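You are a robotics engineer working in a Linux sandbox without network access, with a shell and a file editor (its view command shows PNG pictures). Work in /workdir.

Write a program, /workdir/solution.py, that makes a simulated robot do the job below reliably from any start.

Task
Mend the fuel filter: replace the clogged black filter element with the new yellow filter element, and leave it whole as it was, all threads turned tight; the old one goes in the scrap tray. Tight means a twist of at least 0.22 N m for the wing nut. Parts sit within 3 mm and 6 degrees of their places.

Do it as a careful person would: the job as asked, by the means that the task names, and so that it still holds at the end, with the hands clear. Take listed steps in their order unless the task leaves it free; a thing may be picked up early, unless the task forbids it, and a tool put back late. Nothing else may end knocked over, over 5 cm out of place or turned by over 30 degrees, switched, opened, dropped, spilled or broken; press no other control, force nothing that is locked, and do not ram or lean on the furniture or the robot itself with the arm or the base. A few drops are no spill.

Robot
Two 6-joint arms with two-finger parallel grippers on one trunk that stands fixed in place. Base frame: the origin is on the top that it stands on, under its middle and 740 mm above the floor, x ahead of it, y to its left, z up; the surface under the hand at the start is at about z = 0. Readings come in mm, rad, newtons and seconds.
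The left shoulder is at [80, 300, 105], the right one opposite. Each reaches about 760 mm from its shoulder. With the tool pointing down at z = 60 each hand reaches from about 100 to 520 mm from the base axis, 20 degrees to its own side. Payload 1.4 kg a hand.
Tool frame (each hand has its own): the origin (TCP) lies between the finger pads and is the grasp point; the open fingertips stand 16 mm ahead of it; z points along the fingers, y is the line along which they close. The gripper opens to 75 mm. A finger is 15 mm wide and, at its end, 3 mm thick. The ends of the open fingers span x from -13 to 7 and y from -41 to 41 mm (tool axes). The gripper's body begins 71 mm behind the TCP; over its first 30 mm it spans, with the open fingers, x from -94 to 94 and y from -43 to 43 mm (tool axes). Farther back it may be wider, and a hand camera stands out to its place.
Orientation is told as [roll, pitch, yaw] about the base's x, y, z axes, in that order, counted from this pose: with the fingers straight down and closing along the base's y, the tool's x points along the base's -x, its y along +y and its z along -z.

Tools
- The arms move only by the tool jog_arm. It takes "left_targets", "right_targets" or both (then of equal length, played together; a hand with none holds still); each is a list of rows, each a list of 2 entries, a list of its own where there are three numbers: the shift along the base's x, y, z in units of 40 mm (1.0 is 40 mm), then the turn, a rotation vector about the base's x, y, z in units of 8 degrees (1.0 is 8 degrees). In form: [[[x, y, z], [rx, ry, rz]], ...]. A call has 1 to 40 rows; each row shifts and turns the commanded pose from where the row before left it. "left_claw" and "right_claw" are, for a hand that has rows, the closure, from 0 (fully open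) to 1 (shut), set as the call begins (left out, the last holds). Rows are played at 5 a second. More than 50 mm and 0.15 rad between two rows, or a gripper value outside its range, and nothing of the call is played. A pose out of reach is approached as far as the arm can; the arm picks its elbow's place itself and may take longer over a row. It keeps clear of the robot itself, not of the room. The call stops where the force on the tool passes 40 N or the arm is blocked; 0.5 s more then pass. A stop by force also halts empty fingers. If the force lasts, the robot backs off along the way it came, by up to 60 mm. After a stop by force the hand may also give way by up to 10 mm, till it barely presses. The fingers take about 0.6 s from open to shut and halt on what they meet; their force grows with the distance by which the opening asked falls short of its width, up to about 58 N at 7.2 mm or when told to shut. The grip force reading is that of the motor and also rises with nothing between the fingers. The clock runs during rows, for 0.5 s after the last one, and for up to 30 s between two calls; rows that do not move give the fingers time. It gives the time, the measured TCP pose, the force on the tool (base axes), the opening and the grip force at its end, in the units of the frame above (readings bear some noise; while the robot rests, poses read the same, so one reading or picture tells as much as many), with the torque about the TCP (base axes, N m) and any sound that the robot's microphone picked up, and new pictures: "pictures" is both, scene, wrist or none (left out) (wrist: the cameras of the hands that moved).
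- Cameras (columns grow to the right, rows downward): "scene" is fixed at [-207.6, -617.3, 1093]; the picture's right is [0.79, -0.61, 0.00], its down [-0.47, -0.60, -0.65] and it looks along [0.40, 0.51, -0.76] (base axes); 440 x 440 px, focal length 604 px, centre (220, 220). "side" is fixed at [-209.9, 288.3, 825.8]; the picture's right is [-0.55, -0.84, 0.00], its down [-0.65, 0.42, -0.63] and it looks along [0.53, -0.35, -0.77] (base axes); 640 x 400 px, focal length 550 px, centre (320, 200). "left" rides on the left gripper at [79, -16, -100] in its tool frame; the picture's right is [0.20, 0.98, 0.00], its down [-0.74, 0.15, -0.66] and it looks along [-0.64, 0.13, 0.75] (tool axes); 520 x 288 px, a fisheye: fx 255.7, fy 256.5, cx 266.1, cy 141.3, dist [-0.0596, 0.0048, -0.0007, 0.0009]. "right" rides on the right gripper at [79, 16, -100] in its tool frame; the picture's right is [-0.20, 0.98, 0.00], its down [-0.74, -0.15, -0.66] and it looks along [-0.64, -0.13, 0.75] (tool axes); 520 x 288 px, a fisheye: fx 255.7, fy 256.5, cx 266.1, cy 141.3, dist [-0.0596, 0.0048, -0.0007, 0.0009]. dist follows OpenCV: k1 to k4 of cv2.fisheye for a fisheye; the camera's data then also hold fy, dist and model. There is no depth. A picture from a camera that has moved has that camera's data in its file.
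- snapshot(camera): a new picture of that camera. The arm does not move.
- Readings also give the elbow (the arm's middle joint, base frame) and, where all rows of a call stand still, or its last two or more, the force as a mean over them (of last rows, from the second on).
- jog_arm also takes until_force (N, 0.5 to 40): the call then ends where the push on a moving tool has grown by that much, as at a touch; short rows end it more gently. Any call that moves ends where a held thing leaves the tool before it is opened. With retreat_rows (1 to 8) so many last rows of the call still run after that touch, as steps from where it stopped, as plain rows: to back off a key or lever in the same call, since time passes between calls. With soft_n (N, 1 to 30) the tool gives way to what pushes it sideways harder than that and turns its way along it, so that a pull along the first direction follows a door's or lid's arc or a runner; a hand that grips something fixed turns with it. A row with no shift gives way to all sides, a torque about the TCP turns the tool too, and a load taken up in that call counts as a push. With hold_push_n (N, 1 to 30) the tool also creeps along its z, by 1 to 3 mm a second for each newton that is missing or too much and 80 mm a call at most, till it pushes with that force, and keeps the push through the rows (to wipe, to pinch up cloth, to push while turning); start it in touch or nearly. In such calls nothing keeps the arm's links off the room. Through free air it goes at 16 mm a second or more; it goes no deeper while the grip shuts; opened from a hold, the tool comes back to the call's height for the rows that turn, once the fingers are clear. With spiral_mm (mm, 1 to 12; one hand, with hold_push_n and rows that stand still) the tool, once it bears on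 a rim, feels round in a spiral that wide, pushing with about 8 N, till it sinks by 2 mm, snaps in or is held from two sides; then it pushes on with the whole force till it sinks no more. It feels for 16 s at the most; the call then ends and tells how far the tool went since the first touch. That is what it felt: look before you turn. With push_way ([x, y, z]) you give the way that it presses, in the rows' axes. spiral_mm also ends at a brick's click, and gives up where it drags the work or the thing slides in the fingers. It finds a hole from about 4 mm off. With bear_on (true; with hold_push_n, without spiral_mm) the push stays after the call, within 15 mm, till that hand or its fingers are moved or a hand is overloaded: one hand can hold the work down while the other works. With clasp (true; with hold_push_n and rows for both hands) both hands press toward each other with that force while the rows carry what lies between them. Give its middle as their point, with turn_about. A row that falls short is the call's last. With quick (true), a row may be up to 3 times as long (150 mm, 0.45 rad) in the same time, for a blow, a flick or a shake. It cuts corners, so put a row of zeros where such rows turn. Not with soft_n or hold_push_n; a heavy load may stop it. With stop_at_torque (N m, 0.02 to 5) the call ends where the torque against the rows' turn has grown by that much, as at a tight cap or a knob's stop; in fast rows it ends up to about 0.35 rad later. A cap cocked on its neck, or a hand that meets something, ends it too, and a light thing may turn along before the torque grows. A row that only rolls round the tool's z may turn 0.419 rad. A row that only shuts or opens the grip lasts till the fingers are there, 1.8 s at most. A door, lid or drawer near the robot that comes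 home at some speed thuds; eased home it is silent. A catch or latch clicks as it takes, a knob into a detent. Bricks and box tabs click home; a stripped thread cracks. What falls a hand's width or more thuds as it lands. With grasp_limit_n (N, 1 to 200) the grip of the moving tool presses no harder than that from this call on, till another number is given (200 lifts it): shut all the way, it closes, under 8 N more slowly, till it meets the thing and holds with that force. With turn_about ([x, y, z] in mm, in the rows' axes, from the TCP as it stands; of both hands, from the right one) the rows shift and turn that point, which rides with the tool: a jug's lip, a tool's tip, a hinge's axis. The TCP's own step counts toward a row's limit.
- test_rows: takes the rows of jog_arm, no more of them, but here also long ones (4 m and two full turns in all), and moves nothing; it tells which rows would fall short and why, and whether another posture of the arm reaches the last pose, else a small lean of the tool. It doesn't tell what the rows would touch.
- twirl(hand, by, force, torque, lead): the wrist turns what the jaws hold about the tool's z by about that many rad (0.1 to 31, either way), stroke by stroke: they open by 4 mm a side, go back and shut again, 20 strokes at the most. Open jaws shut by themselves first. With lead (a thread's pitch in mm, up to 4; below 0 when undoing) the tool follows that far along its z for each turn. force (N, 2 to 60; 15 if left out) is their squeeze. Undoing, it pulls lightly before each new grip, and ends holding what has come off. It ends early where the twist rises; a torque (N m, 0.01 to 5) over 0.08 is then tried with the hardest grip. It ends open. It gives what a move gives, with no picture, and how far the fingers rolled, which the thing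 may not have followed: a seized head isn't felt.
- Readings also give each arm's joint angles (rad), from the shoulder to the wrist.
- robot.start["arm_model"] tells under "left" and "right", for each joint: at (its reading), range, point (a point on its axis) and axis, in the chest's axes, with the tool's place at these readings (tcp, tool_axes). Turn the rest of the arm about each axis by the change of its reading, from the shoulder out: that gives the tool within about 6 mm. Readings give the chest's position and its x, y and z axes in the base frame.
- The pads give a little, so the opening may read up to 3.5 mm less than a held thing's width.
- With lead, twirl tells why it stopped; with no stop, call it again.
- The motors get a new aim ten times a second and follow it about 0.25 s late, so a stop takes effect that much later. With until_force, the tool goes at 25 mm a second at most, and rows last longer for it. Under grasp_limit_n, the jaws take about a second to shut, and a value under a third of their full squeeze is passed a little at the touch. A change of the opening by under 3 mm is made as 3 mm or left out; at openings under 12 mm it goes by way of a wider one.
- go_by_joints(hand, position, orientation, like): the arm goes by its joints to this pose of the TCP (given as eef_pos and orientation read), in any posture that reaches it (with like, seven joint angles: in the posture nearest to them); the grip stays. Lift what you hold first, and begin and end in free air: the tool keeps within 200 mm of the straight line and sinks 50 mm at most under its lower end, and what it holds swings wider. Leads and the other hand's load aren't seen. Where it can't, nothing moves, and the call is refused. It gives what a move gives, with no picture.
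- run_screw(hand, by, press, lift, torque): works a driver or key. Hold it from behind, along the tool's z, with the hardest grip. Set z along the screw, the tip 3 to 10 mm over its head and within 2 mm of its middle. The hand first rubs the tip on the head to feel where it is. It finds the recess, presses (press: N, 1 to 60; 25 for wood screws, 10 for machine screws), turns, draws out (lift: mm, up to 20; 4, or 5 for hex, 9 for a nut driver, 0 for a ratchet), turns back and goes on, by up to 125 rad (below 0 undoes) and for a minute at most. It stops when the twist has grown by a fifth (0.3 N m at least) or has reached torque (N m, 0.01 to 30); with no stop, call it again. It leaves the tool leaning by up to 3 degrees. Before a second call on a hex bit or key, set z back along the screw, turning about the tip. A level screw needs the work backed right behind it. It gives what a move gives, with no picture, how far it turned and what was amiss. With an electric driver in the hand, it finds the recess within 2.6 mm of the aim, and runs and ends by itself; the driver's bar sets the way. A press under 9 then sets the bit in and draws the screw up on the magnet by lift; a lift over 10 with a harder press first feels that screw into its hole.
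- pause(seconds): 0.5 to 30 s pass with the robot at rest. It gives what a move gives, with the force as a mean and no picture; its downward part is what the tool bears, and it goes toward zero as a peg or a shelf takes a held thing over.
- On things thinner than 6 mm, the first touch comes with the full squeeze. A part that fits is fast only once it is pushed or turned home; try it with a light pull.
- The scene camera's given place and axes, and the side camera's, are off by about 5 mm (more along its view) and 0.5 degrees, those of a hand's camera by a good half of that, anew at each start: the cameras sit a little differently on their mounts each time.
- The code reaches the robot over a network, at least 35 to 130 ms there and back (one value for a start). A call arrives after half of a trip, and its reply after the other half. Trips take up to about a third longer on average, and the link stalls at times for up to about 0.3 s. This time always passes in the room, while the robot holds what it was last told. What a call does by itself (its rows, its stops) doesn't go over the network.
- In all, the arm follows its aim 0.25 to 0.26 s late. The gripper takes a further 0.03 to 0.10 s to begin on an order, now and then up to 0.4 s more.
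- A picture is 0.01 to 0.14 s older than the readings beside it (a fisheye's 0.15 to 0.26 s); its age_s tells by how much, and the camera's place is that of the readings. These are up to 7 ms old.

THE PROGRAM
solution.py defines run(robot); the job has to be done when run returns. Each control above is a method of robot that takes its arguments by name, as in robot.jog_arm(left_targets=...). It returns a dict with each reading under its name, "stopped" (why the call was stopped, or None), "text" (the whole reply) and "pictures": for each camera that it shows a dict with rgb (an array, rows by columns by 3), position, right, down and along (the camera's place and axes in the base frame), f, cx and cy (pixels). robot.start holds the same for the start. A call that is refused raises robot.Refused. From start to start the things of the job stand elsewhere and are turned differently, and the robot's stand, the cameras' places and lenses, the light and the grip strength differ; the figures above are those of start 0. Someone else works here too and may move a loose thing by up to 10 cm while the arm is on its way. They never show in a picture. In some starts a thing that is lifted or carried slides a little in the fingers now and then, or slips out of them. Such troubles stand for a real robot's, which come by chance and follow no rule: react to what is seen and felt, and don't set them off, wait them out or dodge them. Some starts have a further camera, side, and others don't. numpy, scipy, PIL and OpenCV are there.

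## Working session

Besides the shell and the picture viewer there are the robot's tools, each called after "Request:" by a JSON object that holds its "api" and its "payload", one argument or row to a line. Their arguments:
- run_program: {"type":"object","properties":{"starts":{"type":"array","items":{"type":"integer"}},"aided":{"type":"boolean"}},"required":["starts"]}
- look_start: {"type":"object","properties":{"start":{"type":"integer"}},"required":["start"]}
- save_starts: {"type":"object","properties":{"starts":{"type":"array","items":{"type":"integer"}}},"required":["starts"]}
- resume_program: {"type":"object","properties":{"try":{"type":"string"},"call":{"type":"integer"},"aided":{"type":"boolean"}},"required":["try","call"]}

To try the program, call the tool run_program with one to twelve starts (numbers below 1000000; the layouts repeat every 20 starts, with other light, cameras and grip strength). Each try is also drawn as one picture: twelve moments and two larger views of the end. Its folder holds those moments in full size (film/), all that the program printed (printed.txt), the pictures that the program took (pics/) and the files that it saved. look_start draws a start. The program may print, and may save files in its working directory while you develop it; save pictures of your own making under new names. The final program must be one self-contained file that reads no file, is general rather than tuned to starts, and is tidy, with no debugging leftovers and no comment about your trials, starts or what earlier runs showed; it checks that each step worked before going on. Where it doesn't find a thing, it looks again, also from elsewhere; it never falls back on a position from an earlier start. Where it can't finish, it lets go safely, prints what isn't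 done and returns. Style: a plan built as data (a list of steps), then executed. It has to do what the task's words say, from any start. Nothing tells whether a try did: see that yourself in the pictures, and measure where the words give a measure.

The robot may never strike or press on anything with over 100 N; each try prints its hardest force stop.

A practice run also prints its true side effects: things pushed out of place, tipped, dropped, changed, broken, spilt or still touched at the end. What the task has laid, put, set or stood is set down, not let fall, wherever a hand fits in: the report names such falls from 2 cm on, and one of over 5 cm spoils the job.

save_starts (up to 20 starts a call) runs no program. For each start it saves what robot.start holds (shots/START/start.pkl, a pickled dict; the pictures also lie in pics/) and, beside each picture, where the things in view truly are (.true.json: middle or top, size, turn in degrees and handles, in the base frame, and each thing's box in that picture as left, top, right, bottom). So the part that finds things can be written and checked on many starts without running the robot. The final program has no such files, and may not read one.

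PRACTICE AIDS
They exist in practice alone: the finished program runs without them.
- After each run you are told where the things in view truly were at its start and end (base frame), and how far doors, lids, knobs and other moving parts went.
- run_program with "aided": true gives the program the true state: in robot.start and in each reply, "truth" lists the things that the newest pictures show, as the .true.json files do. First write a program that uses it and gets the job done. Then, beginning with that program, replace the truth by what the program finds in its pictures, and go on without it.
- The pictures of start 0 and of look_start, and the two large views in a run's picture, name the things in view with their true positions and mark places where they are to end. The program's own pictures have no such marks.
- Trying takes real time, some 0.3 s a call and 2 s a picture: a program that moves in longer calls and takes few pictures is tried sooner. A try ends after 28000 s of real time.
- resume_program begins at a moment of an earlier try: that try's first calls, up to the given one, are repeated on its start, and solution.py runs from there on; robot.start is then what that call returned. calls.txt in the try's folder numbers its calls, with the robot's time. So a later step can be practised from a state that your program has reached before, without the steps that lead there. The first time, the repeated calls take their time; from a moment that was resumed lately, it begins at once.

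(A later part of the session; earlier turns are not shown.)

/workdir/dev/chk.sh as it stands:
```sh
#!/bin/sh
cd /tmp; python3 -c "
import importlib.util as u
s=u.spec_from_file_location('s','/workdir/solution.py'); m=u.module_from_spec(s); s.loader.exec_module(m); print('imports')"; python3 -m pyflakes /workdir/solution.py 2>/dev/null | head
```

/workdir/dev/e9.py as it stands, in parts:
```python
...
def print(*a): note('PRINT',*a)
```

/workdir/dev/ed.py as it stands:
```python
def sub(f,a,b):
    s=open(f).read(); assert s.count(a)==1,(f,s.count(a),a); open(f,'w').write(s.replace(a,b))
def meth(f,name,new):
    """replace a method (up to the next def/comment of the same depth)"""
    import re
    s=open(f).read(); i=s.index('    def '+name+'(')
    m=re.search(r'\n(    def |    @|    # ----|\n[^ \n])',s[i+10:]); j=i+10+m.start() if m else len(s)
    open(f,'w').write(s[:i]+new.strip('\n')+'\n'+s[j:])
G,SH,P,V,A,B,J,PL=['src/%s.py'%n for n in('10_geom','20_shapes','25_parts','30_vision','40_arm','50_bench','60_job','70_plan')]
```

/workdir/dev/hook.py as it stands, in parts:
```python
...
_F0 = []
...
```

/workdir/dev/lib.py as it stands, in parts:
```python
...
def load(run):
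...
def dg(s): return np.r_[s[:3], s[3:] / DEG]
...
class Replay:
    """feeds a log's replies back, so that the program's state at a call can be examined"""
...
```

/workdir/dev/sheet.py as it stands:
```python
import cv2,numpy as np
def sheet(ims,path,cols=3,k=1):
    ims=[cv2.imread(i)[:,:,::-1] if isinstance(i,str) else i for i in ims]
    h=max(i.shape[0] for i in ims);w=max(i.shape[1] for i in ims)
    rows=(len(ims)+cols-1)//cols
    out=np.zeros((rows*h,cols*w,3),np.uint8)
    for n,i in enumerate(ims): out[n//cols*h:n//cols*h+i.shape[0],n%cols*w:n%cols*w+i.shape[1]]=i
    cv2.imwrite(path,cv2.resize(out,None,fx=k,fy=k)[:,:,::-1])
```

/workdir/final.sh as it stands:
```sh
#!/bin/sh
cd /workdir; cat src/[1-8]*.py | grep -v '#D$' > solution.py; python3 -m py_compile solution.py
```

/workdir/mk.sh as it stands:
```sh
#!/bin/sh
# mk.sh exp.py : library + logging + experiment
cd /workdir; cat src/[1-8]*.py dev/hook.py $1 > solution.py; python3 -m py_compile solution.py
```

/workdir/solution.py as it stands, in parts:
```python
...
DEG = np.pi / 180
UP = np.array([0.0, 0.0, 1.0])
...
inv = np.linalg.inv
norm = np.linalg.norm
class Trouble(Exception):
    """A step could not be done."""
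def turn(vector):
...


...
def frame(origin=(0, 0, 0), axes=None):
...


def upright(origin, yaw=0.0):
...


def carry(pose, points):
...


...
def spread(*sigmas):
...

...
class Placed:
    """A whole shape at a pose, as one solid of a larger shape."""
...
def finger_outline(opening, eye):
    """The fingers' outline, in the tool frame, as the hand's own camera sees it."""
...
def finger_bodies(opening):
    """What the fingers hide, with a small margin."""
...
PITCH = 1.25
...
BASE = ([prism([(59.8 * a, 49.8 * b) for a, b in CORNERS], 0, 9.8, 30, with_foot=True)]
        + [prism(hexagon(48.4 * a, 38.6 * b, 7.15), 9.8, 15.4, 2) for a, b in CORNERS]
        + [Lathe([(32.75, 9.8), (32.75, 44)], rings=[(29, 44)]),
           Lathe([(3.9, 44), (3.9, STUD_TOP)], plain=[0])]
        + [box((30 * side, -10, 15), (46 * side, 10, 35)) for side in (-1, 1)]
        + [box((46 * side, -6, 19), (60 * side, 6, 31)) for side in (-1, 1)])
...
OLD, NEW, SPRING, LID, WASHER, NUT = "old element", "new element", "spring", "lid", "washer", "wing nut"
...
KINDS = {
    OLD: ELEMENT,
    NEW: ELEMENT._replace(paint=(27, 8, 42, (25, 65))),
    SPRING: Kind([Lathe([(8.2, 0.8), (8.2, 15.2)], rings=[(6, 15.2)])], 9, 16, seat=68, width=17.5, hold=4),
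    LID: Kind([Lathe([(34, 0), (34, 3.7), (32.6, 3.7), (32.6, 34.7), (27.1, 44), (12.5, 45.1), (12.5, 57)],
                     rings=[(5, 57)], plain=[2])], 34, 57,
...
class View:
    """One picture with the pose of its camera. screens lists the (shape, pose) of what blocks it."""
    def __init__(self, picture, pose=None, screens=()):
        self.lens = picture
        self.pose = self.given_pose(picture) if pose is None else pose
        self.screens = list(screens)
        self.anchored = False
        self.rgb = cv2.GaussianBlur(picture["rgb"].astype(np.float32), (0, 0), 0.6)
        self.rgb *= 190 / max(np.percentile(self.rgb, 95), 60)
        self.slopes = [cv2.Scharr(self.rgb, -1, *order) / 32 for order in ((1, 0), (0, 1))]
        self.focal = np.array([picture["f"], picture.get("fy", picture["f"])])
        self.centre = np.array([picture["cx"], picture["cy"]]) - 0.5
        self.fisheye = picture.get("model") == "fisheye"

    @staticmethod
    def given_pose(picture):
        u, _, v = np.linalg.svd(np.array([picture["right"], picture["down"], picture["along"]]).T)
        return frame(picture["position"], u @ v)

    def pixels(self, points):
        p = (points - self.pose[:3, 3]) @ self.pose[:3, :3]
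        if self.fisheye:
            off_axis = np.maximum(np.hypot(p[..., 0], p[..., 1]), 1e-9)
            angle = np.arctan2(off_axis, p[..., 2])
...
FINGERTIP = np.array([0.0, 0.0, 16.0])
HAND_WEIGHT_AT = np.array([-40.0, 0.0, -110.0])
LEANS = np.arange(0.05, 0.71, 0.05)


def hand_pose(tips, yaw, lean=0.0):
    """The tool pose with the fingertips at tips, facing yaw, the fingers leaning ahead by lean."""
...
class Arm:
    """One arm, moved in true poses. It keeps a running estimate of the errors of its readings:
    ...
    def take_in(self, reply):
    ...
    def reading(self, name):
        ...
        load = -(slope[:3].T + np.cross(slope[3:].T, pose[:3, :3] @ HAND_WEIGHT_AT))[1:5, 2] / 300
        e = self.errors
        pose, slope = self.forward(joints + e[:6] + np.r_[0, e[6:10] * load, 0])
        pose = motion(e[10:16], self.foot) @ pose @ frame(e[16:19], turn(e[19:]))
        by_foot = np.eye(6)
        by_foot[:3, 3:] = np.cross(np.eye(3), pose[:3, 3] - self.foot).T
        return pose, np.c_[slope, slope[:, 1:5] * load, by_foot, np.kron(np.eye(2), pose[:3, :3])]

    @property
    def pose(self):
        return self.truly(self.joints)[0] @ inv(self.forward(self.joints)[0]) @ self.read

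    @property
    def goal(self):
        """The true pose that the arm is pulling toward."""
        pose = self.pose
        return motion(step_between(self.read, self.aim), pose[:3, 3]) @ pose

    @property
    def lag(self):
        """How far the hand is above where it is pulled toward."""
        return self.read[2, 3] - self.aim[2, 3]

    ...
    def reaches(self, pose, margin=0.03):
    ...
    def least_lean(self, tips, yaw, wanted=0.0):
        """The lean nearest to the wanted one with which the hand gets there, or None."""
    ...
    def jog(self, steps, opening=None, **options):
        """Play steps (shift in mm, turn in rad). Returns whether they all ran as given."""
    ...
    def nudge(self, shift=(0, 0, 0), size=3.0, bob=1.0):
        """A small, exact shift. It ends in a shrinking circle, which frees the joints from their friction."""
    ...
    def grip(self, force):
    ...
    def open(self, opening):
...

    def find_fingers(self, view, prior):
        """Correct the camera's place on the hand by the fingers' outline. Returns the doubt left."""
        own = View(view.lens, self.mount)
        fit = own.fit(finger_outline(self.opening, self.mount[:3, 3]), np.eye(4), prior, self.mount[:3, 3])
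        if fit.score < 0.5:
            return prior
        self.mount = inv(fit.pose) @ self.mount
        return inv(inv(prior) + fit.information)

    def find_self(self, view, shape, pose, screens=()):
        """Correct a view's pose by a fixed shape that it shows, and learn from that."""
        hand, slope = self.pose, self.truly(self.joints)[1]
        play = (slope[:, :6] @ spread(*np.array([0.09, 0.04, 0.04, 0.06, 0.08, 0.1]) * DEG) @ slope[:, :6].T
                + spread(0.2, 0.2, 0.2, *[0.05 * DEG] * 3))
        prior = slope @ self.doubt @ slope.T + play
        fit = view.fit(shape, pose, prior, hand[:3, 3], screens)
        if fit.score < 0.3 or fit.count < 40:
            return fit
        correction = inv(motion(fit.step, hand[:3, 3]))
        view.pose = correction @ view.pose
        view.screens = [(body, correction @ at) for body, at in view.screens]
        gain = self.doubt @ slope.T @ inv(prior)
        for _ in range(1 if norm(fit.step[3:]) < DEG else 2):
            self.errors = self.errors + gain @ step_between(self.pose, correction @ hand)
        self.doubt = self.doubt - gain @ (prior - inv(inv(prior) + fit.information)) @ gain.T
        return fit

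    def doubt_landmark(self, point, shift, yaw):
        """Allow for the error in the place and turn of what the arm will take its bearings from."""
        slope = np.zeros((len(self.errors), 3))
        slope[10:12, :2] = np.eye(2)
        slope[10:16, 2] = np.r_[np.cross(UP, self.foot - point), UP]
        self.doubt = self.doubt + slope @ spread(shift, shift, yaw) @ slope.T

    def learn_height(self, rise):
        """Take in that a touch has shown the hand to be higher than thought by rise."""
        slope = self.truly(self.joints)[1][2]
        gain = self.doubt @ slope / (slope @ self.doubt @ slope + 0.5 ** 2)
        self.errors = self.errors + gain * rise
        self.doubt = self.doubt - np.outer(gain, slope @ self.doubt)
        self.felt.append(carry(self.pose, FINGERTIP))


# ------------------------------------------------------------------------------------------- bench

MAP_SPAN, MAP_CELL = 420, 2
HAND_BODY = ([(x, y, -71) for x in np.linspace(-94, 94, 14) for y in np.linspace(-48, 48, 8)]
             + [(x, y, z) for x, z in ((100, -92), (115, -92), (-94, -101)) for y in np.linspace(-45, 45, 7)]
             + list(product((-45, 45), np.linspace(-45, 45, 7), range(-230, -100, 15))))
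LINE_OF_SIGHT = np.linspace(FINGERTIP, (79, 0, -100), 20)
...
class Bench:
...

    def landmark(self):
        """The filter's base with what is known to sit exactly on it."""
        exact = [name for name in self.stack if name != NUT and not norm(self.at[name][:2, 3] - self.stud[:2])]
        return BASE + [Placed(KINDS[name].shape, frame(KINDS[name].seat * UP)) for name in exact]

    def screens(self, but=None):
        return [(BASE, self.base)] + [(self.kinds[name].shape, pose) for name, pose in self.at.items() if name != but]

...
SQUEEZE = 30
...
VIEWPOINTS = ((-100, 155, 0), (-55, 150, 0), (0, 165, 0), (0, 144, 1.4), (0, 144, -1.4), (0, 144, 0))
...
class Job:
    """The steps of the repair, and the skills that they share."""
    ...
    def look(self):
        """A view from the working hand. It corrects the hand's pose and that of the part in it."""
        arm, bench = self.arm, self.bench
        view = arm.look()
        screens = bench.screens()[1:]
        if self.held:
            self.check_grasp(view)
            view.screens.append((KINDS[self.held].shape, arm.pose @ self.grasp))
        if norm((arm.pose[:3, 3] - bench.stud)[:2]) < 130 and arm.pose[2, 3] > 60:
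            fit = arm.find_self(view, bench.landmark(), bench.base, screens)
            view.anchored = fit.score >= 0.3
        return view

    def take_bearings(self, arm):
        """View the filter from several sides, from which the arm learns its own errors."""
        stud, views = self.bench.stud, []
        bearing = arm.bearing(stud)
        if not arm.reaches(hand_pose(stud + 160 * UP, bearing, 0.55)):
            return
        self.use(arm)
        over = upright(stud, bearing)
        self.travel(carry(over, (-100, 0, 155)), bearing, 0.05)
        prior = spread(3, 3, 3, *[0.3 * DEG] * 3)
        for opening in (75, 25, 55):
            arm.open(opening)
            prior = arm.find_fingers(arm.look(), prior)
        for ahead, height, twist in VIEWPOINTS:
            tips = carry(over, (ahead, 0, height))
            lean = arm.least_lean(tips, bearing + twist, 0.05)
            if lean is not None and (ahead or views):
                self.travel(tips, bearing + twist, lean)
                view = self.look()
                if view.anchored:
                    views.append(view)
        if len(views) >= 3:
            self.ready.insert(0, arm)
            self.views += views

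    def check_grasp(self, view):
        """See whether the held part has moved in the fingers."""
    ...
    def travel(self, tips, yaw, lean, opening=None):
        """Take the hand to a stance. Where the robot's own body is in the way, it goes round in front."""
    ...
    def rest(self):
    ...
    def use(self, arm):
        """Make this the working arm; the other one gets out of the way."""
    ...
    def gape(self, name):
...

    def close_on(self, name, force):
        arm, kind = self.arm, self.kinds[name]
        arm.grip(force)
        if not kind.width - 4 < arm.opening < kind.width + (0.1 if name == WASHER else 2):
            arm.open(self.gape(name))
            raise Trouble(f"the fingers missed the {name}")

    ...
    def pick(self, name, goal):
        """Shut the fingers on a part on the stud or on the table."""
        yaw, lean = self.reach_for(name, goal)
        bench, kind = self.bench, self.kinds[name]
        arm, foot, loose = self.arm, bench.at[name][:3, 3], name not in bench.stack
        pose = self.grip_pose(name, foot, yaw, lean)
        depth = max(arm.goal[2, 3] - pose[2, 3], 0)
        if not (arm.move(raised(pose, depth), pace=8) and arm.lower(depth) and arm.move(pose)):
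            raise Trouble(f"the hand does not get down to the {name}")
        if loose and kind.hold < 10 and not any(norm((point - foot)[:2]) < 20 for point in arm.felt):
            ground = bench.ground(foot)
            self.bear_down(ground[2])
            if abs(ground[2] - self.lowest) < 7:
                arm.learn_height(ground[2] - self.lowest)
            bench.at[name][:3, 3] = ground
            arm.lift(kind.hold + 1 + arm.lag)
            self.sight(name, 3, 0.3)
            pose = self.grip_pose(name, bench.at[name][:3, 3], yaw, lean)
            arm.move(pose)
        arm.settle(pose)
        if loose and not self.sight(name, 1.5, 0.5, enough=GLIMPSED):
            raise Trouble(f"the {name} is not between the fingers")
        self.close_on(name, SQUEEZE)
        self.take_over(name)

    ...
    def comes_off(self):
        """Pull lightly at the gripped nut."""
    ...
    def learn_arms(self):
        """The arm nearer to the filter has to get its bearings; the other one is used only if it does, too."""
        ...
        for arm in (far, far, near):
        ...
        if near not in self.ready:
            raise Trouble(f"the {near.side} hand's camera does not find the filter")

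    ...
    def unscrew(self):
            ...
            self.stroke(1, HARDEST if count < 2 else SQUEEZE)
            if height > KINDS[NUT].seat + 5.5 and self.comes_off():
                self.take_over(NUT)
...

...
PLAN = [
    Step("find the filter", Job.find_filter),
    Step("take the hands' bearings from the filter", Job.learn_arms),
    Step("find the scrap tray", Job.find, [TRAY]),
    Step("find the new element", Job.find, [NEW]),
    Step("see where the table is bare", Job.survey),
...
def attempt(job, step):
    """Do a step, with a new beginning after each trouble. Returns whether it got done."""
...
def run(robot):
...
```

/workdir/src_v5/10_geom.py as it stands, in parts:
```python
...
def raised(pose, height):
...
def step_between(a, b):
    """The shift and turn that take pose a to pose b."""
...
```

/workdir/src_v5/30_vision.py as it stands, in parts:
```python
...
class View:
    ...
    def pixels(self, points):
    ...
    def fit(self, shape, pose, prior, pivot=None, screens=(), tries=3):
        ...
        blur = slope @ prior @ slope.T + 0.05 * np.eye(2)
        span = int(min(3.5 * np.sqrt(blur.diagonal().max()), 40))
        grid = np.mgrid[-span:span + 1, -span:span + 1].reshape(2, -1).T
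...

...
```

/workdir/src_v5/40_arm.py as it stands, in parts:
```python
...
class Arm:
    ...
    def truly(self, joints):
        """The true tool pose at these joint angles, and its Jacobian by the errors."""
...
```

```bash
cd /workdir && python3 - <<'EOF'
exec(open('dev/ed.py').read())
sub(V,"        self.anchored = False\n","        self.anchoring = 0.0\n")
sub(V,"    @staticmethod\n    def given_pose(",'''    @property
    def anchored(self):
        """Whether the camera's pose has been confirmed by a fixed shape in the picture."""
        return self.anchoring >= 0.3

    @staticmethod
    def given_pose(''')
meth(A,'look','''
    def photograph(self):
        """A reply with a picture from the hand's camera, taken at rest."""
        self.jog(np.zeros((1, 6)), pictures="wrist")
        return self.reply

    def view(self, reply):
        """The picture of a reply, placed by that reply's readings."""
        self.take_in(reply)
        pose = self.pose
        return View(reply["pictures"][self.side], pose @ self.mount, [(finger_bodies(self.opening), pose)])

    def look(self):
        return self.view(self.photograph())
''')
meth(A,'find_fingers','''
    def find_fingers(self):
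        """Correct the camera's place on the hand by the fingers' outline at three openings. The fit is begun
        from several places on the line of sight, where the doubt is largest. Returns whether it succeeded."""
        replies, given, most = [], self.mount, FINGERS_SEEN
        for opening in (75, 25, 55):
            self.open(opening)
            replies.append(self.photograph())
        for depth in (0, -5, 5, -10, 10, -15, 15):
            mount, prior, scores = given @ frame((0, 0, depth)), spread(3, 3, 3, *[0.3 * DEG] * 3), []
            for reply in replies:
                fingers = finger_outline(reply[f"{self.side}_gripper_width"], mount[:3, 3])
                fit = View(reply["pictures"][self.side], mount).fit(fingers, np.eye(4), prior, mount[:3, 3])
                mount, prior = inv(fit.pose) @ mount, inv(inv(prior) + fit.information)
                scores.append(fit.score)
            if np.mean(scores) > most + 0.02:
                self.mount, most = mount, np.mean(scores)
        note('   fingers', self.side, (inv(given) @ self.mount)[:3, 3], '%.2f' % most)  #D
        return most > FINGERS_SEEN
''')
sub(A,'''        if fit.score < 0.3 or fit.count < 40:
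            return fit
''','''        view.anchoring = fit.score
        view.last_fit = fit  #D
        if not view.anchored or fit.count < 40:
            return
''')
sub(A,'''        self.doubt = self.doubt - gain @ (prior - inv(inv(prior) + fit.information)) @ gain.T
        return fit
''','''        self.doubt = self.doubt - gain @ (prior - inv(inv(prior) + fit.information)) @ gain.T

    def learn_from(self, replies, belief, *landmark):
        """Begin with a belief (errors, doubt) and learn from the pictures of these replies. Returns their views."""
        views = []
        self.errors, self.doubt = belief
        for reply in replies:
            views.append(self.view(reply))
            self.find_self(views[-1], *landmark)
        return views

    def reconsider(self, replies, first_belief, *landmark):
        """A first picture that is misread misleads all later ones. So each picture is tried as the first, and
        the belief that suits them best is kept. Returns their views, or none if no belief suits them."""
        best, most = first_belief, LANDMARK_SEEN
        for first in range(len(replies)):
            views = self.learn_from(replies[first:] + replies[:first], first_belief, *landmark)
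            score = np.mean([view.anchoring for view in views])
            note('   order', first, '%.3f' % score)  #D
            if score > most:
                best, most = (self.errors, self.doubt), score
        views = self.learn_from(replies, best, *landmark)
        self.errors, self.doubt = best
        return [view for view in views if view.anchored and most > LANDMARK_SEEN]
''')
sub(A,"LEANS = np.arange(0.05, 0.71, 0.05)\n","LEANS = np.arange(0.05, 0.71, 0.05)\nFINGERS_SEEN, LANDMARK_SEEN = 0.48, 0.35\n")
sub(J,'''        screens = bench.screens()[1:]
        if self.held:
            self.check_grasp(view)''','''        if self.held:
            self.check_grasp(view)''')
sub(J,'''            fit = arm.find_self(view, bench.landmark(), bench.base, screens)
            note('   self', dg(fit.step), '%.2f' % fit.score, fit.count)  #D
            view.anchored = fit.score >= 0.3
''','''            arm.find_self(view, *bench.landmark())
            note('   self', dg(view.last_fit.step), '%.2f' % view.last_fit.score, view.last_fit.count)  #D
''')
meth(B,'landmark','''
    def landmark(self):
        """The filter's base with what is known to sit exactly on it: its shape, its pose and what hides it."""
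        exact = [name for name in self.stack if name != NUT and not norm(self.at[name][:2, 3] - self.stud[:2])]
        shape = BASE + [Placed(KINDS[name].shape, frame(KINDS[name].seat * UP)) for name in exact]
        return shape, self.base, self.screens()[1:]
''')
meth(J,'take_bearings','''
    def take_bearings(self, arm):
        """View the filter from several sides, from which the arm learns its own errors."""
        stud = self.bench.stud
        bearing = arm.bearing(stud)
        if not arm.reaches(hand_pose(stud + 160 * UP, bearing, 0.55)):
            return
        self.use(arm)
        over = upright(stud, bearing)
        self.travel(carry(over, (-100, 0, 155)), bearing, 0.05)
        if not arm.find_fingers():
            return
        first_belief, replies, anchored = (arm.errors, arm.doubt), [], False
        for ahead, height, twist in VIEWPOINTS:
            tips = carry(over, (ahead, 0, height))
            lean = arm.least_lean(tips, bearing + twist, 0.05)
            if lean is not None and (ahead or anchored):
                self.travel(tips, bearing + twist, lean)
                anchored |= self.look().anchored
                replies.append(arm.reply)
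        views = arm.reconsider(replies, first_belief, *self.bench.landmark())
        if len(views) >= 3:
            self.ready.insert(0, arm)
            self.views += views
''')
meth(J,'close_on','''
    def close_on(self, name, force, corrections=0):
        """Shut the fingers on a part. On the stack, a wrong width tells whether they are too low or too high."""
        arm = self.arm
        arm.grip(force)
        note('  grip', name, arm.opening, arm.reading('grasp_force'))  #D
        excess = arm.opening - self.kinds[name].width
        if not -4 < excess < (0.1 if name == WASHER else 2):
            arm.open(self.gape(name))
            if not corrections:
                raise Trouble(f"the fingers missed the {name}")
            arm.nudge((1.5 if excess > 0 else -2.5) * UP)
            self.close_on(name, force, corrections - 1)
''')
sub(J,"        self.close_on(name, SQUEEZE)\n","        self.close_on(name, SQUEEZE, corrections=0 if loose else 3)\n")
sub(J,"            if height > KINDS[NUT].seat + 5.5 and self.comes_off():","            if max(height - KINDS[NUT].seat, (count - 5) * PITCH / 2) > 5.5 and self.comes_off():")
sub(J,'''raise Trouble(f"the {near.side} hand's camera does not find the filter")''','''raise Trouble(f"the {near.side} hand does not get its bearings")''')
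EOF
grep -n "landmark()" src/*.py; ./final.sh; awk 'length>120' solution.py; sh dev/chk.sh
cat > dev/t20.py <<'EOF'
# robustness of both calibrations against random first beliefs
exec(open('/workdir/dev/lib.py').read())
from multiprocessing import Pool
import time,zlib
cv2.setNumThreads(1)
note=lambda *a:None
def one(run):
    rng=np.random.default_rng(zlib.crc32(run.encode()))
    d=load(run);job=Job(Replay(d));got={}
    rc=Arm.reconsider
    def spy(self,replies,fb,*lm):
        got[self.side]=(replies,fb);return rc(self,replies,fb,*lm)
    Arm.reconsider=spy
    t=time.process_time()
    try:
        for st in PLAN[:2]: attempt(job,st)
    except Exception as e: return f'{run} {e!r}'
    finally: Arm.reconsider=rc
    out=f'{run} cpu {time.process_time()-t:.0f} ready {len(job.ready)} views {len(job.views)}'
    for arm in job.ready:
        true=arm.mount;R=[r for k,kw,r in d['log'] if arm.side in r['pictures']][:3];errs=[]
        arm.open=lambda o:None
        for _ in range(6):
            it=iter(R);arm.photograph=lambda:next(it)
            arm.mount=true@frame(rng.normal(0,[3,3,7]),turn(rng.normal(0,.3*DEG,3)))
            ok=arm.find_fingers();errs.append(norm(carry(arm.mount@inv(true),FINGERTIP)-FINGERTIP) if ok else 99)
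        arm.mount=true;replies,(e0,D0)=got[arm.side];arm.take_in(replies[-1]);p0=carry(arm.pose,FINGERTIP);best=arm.errors;e2=[]
        for _ in range(4):
            v=arm.reconsider(replies,(rng.multivariate_normal(best,D0),D0),*job.bench.landmark())
            e2.append(norm(carry(arm.pose,FINGERTIP)-p0) if len(v)>=3 else 99)
        out+=f' | {arm.side} {np.round(errs,1)} {np.round(e2,1)}'
    return out
runs=sorted(os.path.basename(os.path.dirname(f)) for p in sys.argv[1:] for f in glob.glob(f'/workdir/runs/{p}*/log.pkl'))
with Pool(2) as P:
    for l in P.imap(one,runs): print(l,flush=True)
EOF
OMP_NUM_THREADS=1 timeout 570 python3 dev/t20.py 029 032
```

```text
src/60_job.py:53:            arm.find_self(view, *bench.landmark())
src/60_job.py:76:        views = arm.reconsider(replies, first_belief, *self.bench.landmark())
imports
029_start62 cpu 25 ready 2 views 11 | right [0.2 0.  0.1 0.  0.1 0.1] [ 0.4  0.3  0.6 99. ] | left [0.  0.  0.1 0.1 0.1 0.1] [1.1 0.7 0.4 1.1]
029_start63 cpu 25 ready 2 views 10 | left [0.  0.1 0.1 0.1 0.  0.1] [0.3 0.4 0.2 0.4] | right [0.2 0.1 0.  0.1 0.  0.1] [0.3 0.4 0.6 0.5]
029_start64 cpu 24 ready 2 views 10 | right [0. 0. 0. 0. 0. 0.] [0.1 0.3 0.5 0.2] | left [0.1 0.1 0.  0.1 0.  0. ] [0.6 1.  0.9 1.5]
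029_start66 cpu 25 ready 2 views 10 | left [0.1 0.1 0.  0.1 0.2 0.1] [0.6 0.4 0.6 0.3] | right [0.  0.1 0.1 0.1 0.2 0.1] [0.9 0.4 0.5 0.5]
029_start67 cpu 23 ready 2 views 10 | left [0.  0.  0.1 0.1 0.1 0. ] [0.7 0.7 0.3 0.6] | right [0.2 0.2 0.1 0.2 0.1 0.1] [0.9 0.5 0.8 0.7]
029_start68 cpu 25 ready 2 views 12 | left [0.1 0.  0.1 0.  0.  0.1] [0.4 0.3 0.4 0.2] | right [0.  0.1 0.  0.  0.1 0.1] [0.2 0.2 0.2 0.6]
029_start69 cpu 24 ready 2 views 10 | left [0.  0.  0.1 0.  0.1 0.1] [0.4 0.3 0.1 0.6] | right [0.1 0.  0.  0.1 0.1 0.1] [1.1 0.2 0.6 0.1]
029_start70 cpu 25 ready 2 views 11 | left [0.1 0.1 0.  0.1 0.1 0. ] [0.1 0.3 0.6 0.3] | right [0.1 0.  0.1 0.1 0.1 0.1] [0.4 0.5 0.3 0.5]
029_start71 cpu 23 ready 2 views 9 | right [0.1 0.1 0.2 0.1 0.1 0.1] [0.5 0.8 0.3 1.9] | left [0.1 0.1 0.2 0.1 0.  0. ] [0.1 0.6 0.2 0.4]
029_start72 cpu 23 ready 2 views 10 | right [0.  0.1 0.  0.1 0.1 0. ] [0.4 0.6 0.3 0.5] | left [0.1 0.2 0.1 0.1 0.  0.1] [1.6 1.2 0.6 0.6]
029_start75 cpu 24 ready 2 views 11 | right [0.2 0.3 0.1 0.1 0.1 0.1] [0.1 0.2 0.3 0.1] | left [0.1 0.2 0.1 0.1 0.1 0. ] [0.2 0.6 0.5 0.4]
029_start78 cpu 24 ready 2 views 10 | left [0.1 0.  0.  0.2 0.  0. ] [0.7 0.4 0.2 0.5] | right [0.  0.1 0.1 0.  0.1 0.1] [0.3 0.7 0.1 0.4]
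032_start113 cpu 24 ready 2 views 11 | right [0.1 0.1 0.  0.  0.  0. ] [0.3 0.3 0.2 0.2] | left [0.1 0.  0.1 0.  0.1 0.2] [0.5 0.6 0.4 0.4]
032_start114 cpu 25 ready 2 views 10 | right [0.1 0.2 0.1 0.1 0.2 0.1] [0.1 0.6 0.5 0.7] | left [0.1 0.  0.1 0.  0.  0.1] [0.2 0.6 1.2 0.2]
032_start117 cpu 26 ready 2 views 12 | right [0.  0.1 0.1 0.  0.1 0.2] [0.8 0.5 0.4 1. ] | left [0.  0.1 0.1 0.1 0.  0.1] [0.8 0.8 1.  0.7]
```

```bash
cd /workdir && cat > dev/t21.py <<'EOF'
exec(open('/workdir/dev/lib.py').read())
from multiprocessing import Pool
import time,zlib
cv2.setNumThreads(1)
note=lambda *a:None
def one(run):
    rng=np.random.default_rng(zlib.crc32(run.encode()))
    d=load(run);job=Job(Replay(d));got={}
    rc=Arm.reconsider
    def spy(self,replies,fb,*lm):
        got[self.side]=(replies,fb);return rc(self,replies,fb,*lm)
    Arm.reconsider=spy
    try:
        for st in PLAN[:2]: attempt(job,st)
    finally: Arm.reconsider=rc
    out=run
    for arm in job.ready:
        replies,(e0,D0)=got[arm.side];arm.take_in(replies[-1]);p0=carry(arm.pose,FINGERTIP);best=arm.errors;out+=f' | {arm.side}'
        arm.take_in(replies[0]);a=arm.pose;S=arm.truly(arm.joints)[1];arm.errors=e0;s=step_between(arm.pose,a)
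        out+=' (real chi2 %.0f)'%(s@inv(S@D0@S.T)@s)
        for _ in range(5):
            e=rng.multivariate_normal(best,D0*3);res=[]
            for k in (1,2,4):
                v=arm.reconsider(replies,(e,D0*k),*job.bench.landmark())
                res.append('%.1f'%norm(carry(arm.pose,FINGERTIP)-p0) if len(v)>=3 else 'X')
                if len(v)>=3: break
            out+=' '+'>'.join(res)
    return out
runs=sorted(os.path.basename(os.path.dirname(f)) for p in sys.argv[1:] for f in glob.glob(f'/workdir/runs/{p}*/log.pkl'))
with Pool(2) as P:
    for l in P.imap(one,runs): print(l,flush=True)
EOF
OMP_NUM_THREADS=1 timeout 575 python3 dev/t21.py 029 032
```

```text
029_start62 | right (real chi2 2) 0.5 0.5 X>X>X X>X>X 0.4 | left (real chi2 3) X>X>X 0.6 0.4 X>X>X X>X>X
029_start63 | left (real chi2 4) 0.3 1.0 0.4 X>X>X 0.8 | right (real chi2 5) 0.4 1.0 0.3 X>X>X X>X>X
029_start64 | right (real chi2 1) 0.2 0.3 X>X>X X>X>X 0.5 | left (real chi2 3) 0.6 1.2 1.3 2.1 1.6
029_start66 | left (real chi2 5) 0.2 0.6 0.8 X>X>X 0.4 | right (real chi2 3) 0.4 0.5 X>X>X 0.5 0.7
029_start67 | left (real chi2 1) 0.7 0.2 0.2 0.7 0.6 | right (real chi2 1) X>X>X X>X>X 1.6 X>2.6 X>X>X
029_start68 | left (real chi2 2) 0.4 0.4 X>X>X 0.7 0.6 | right (real chi2 8) 0.4 0.4 X>X>X 0.3 0.9
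029_start69 | left (real chi2 2) X>X>X 0.4 X>X>X 1.0 0.7 | right (real chi2 4) 0.5 0.4 0.8 1.1 X>X>X
029_start70 | left (real chi2 2) 1.1 0.5 X>2.6 0.8 0.1 | right (real chi2 1) 0.6 X>X>X 0.6 X>X>X 0.4
```

```bash
cd /workdir && cat > /tmp/t.py <<'EOF'
exec(open('/workdir/dev/lib.py').read())
out=[]
seen=set()
for f in sorted(glob.glob('/workdir/runs/0[23]*/log.pkl')):
    s=f.split('start')[1]
    if s in seen: continue
    seen.add(s);d=pickle.load(open(f,'rb'))
    for x in d['fits']:
        if x['name']=='base' and x['fish'] and x['prior'][0,0]>60 and x['call'] is not None:
            p=list(d['log'][x['call']][2]['pictures'].values())[0];p=dict(p,rgb=np.zeros((288,520,3),np.uint8))
            v=View(p,x['cam']);out.append(abs(v.pixels(carry(x['pose'],40*UP))-v.pixels(carry(x['pose0'],40*UP))).max())
print(len(out),np.sort(out).round())
EOF
python3 /tmp/t.py
sed -i 's/np.sqrt(blur.diagonal().max()), 40))/np.sqrt(blur.diagonal().max()), 65))/' src/30_vision.py; grep -n ", 65))" src/30_vision.py
sed -i 's/for k in (1,2,4):/for k in (1,):/' dev/t21.py; time OMP_NUM_THREADS=1 timeout 500 python3 dev/t21.py 029_start62 029_start63 029_start64 029_start67
```

```text
84 [ 0.  1.  2.  3.  3.  3.  4.  4.  4.  4.  4.  4.  5.  5.  6.  6.  6.  6.  6.  7.  7.  8.  8.  8.  8.  8.  8.  8.  9.  9.  9.  9. 10. 10. 10. 10. 11. 11. 11. 11. 12. 12. 12. 12. 12. 12. 12. 13. 13.
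 13. 13. 14. 14. 14. 14. 14. 14. 14. 15. 15. 15. 15. 15. 15. 15. 15. 15. 16. 16. 16. 17. 17. 18. 18. 18. 20. 20. 21. 23. 24. 24. 26. 27. 31.]
183:        span = int(min(3.5 * np.sqrt(blur.diagonal().max()), 65))
029_start62 | right (real chi2 2) 0.5 0.5 X 0.6 0.4 | left (real chi2 3) 1.2 0.6 0.4 X 1.0
029_start63 | left (real chi2 4) 0.3 1.0 0.5 1.6 0.8 | right (real chi2 5) 0.4 1.0 0.3 0.6 0.4
029_start64 | right (real chi2 1) 0.2 0.3 X 0.6 0.5 | left (real chi2 3) 0.6 1.2 X 1.5 1.6
029_start67 | left (real chi2 1) 0.7 0.2 0.2 0.7 0.6 | right (real chi2 1) X X 1.6 0.9 0.5
real	2m27.919s
user	4m28.179s
sys	0m15.030s
```

```bash
cd /workdir && cat > dev/e11.py <<'EOF'

# rig: the washer on the stud is believed too high or too low in some layouts
_pick = Job.pick
def _pick2(self, name, goal):
    if name == WASHER and name in self.bench.stack and not hasattr(self, 'rigged'):
        self.rigged = {0: 6.5, 1: -3.5}.get(int(_F0[0]['centre'][0]) % 5, 0)
        note('RIG washer', self.rigged)
        self.bench.at[name] = raised(self.bench.at[name], self.rigged)
    _pick(self, name, goal)
Job.pick = _pick2
EOF
./mk.sh dev/e11.py
```

```text
(no output)
```

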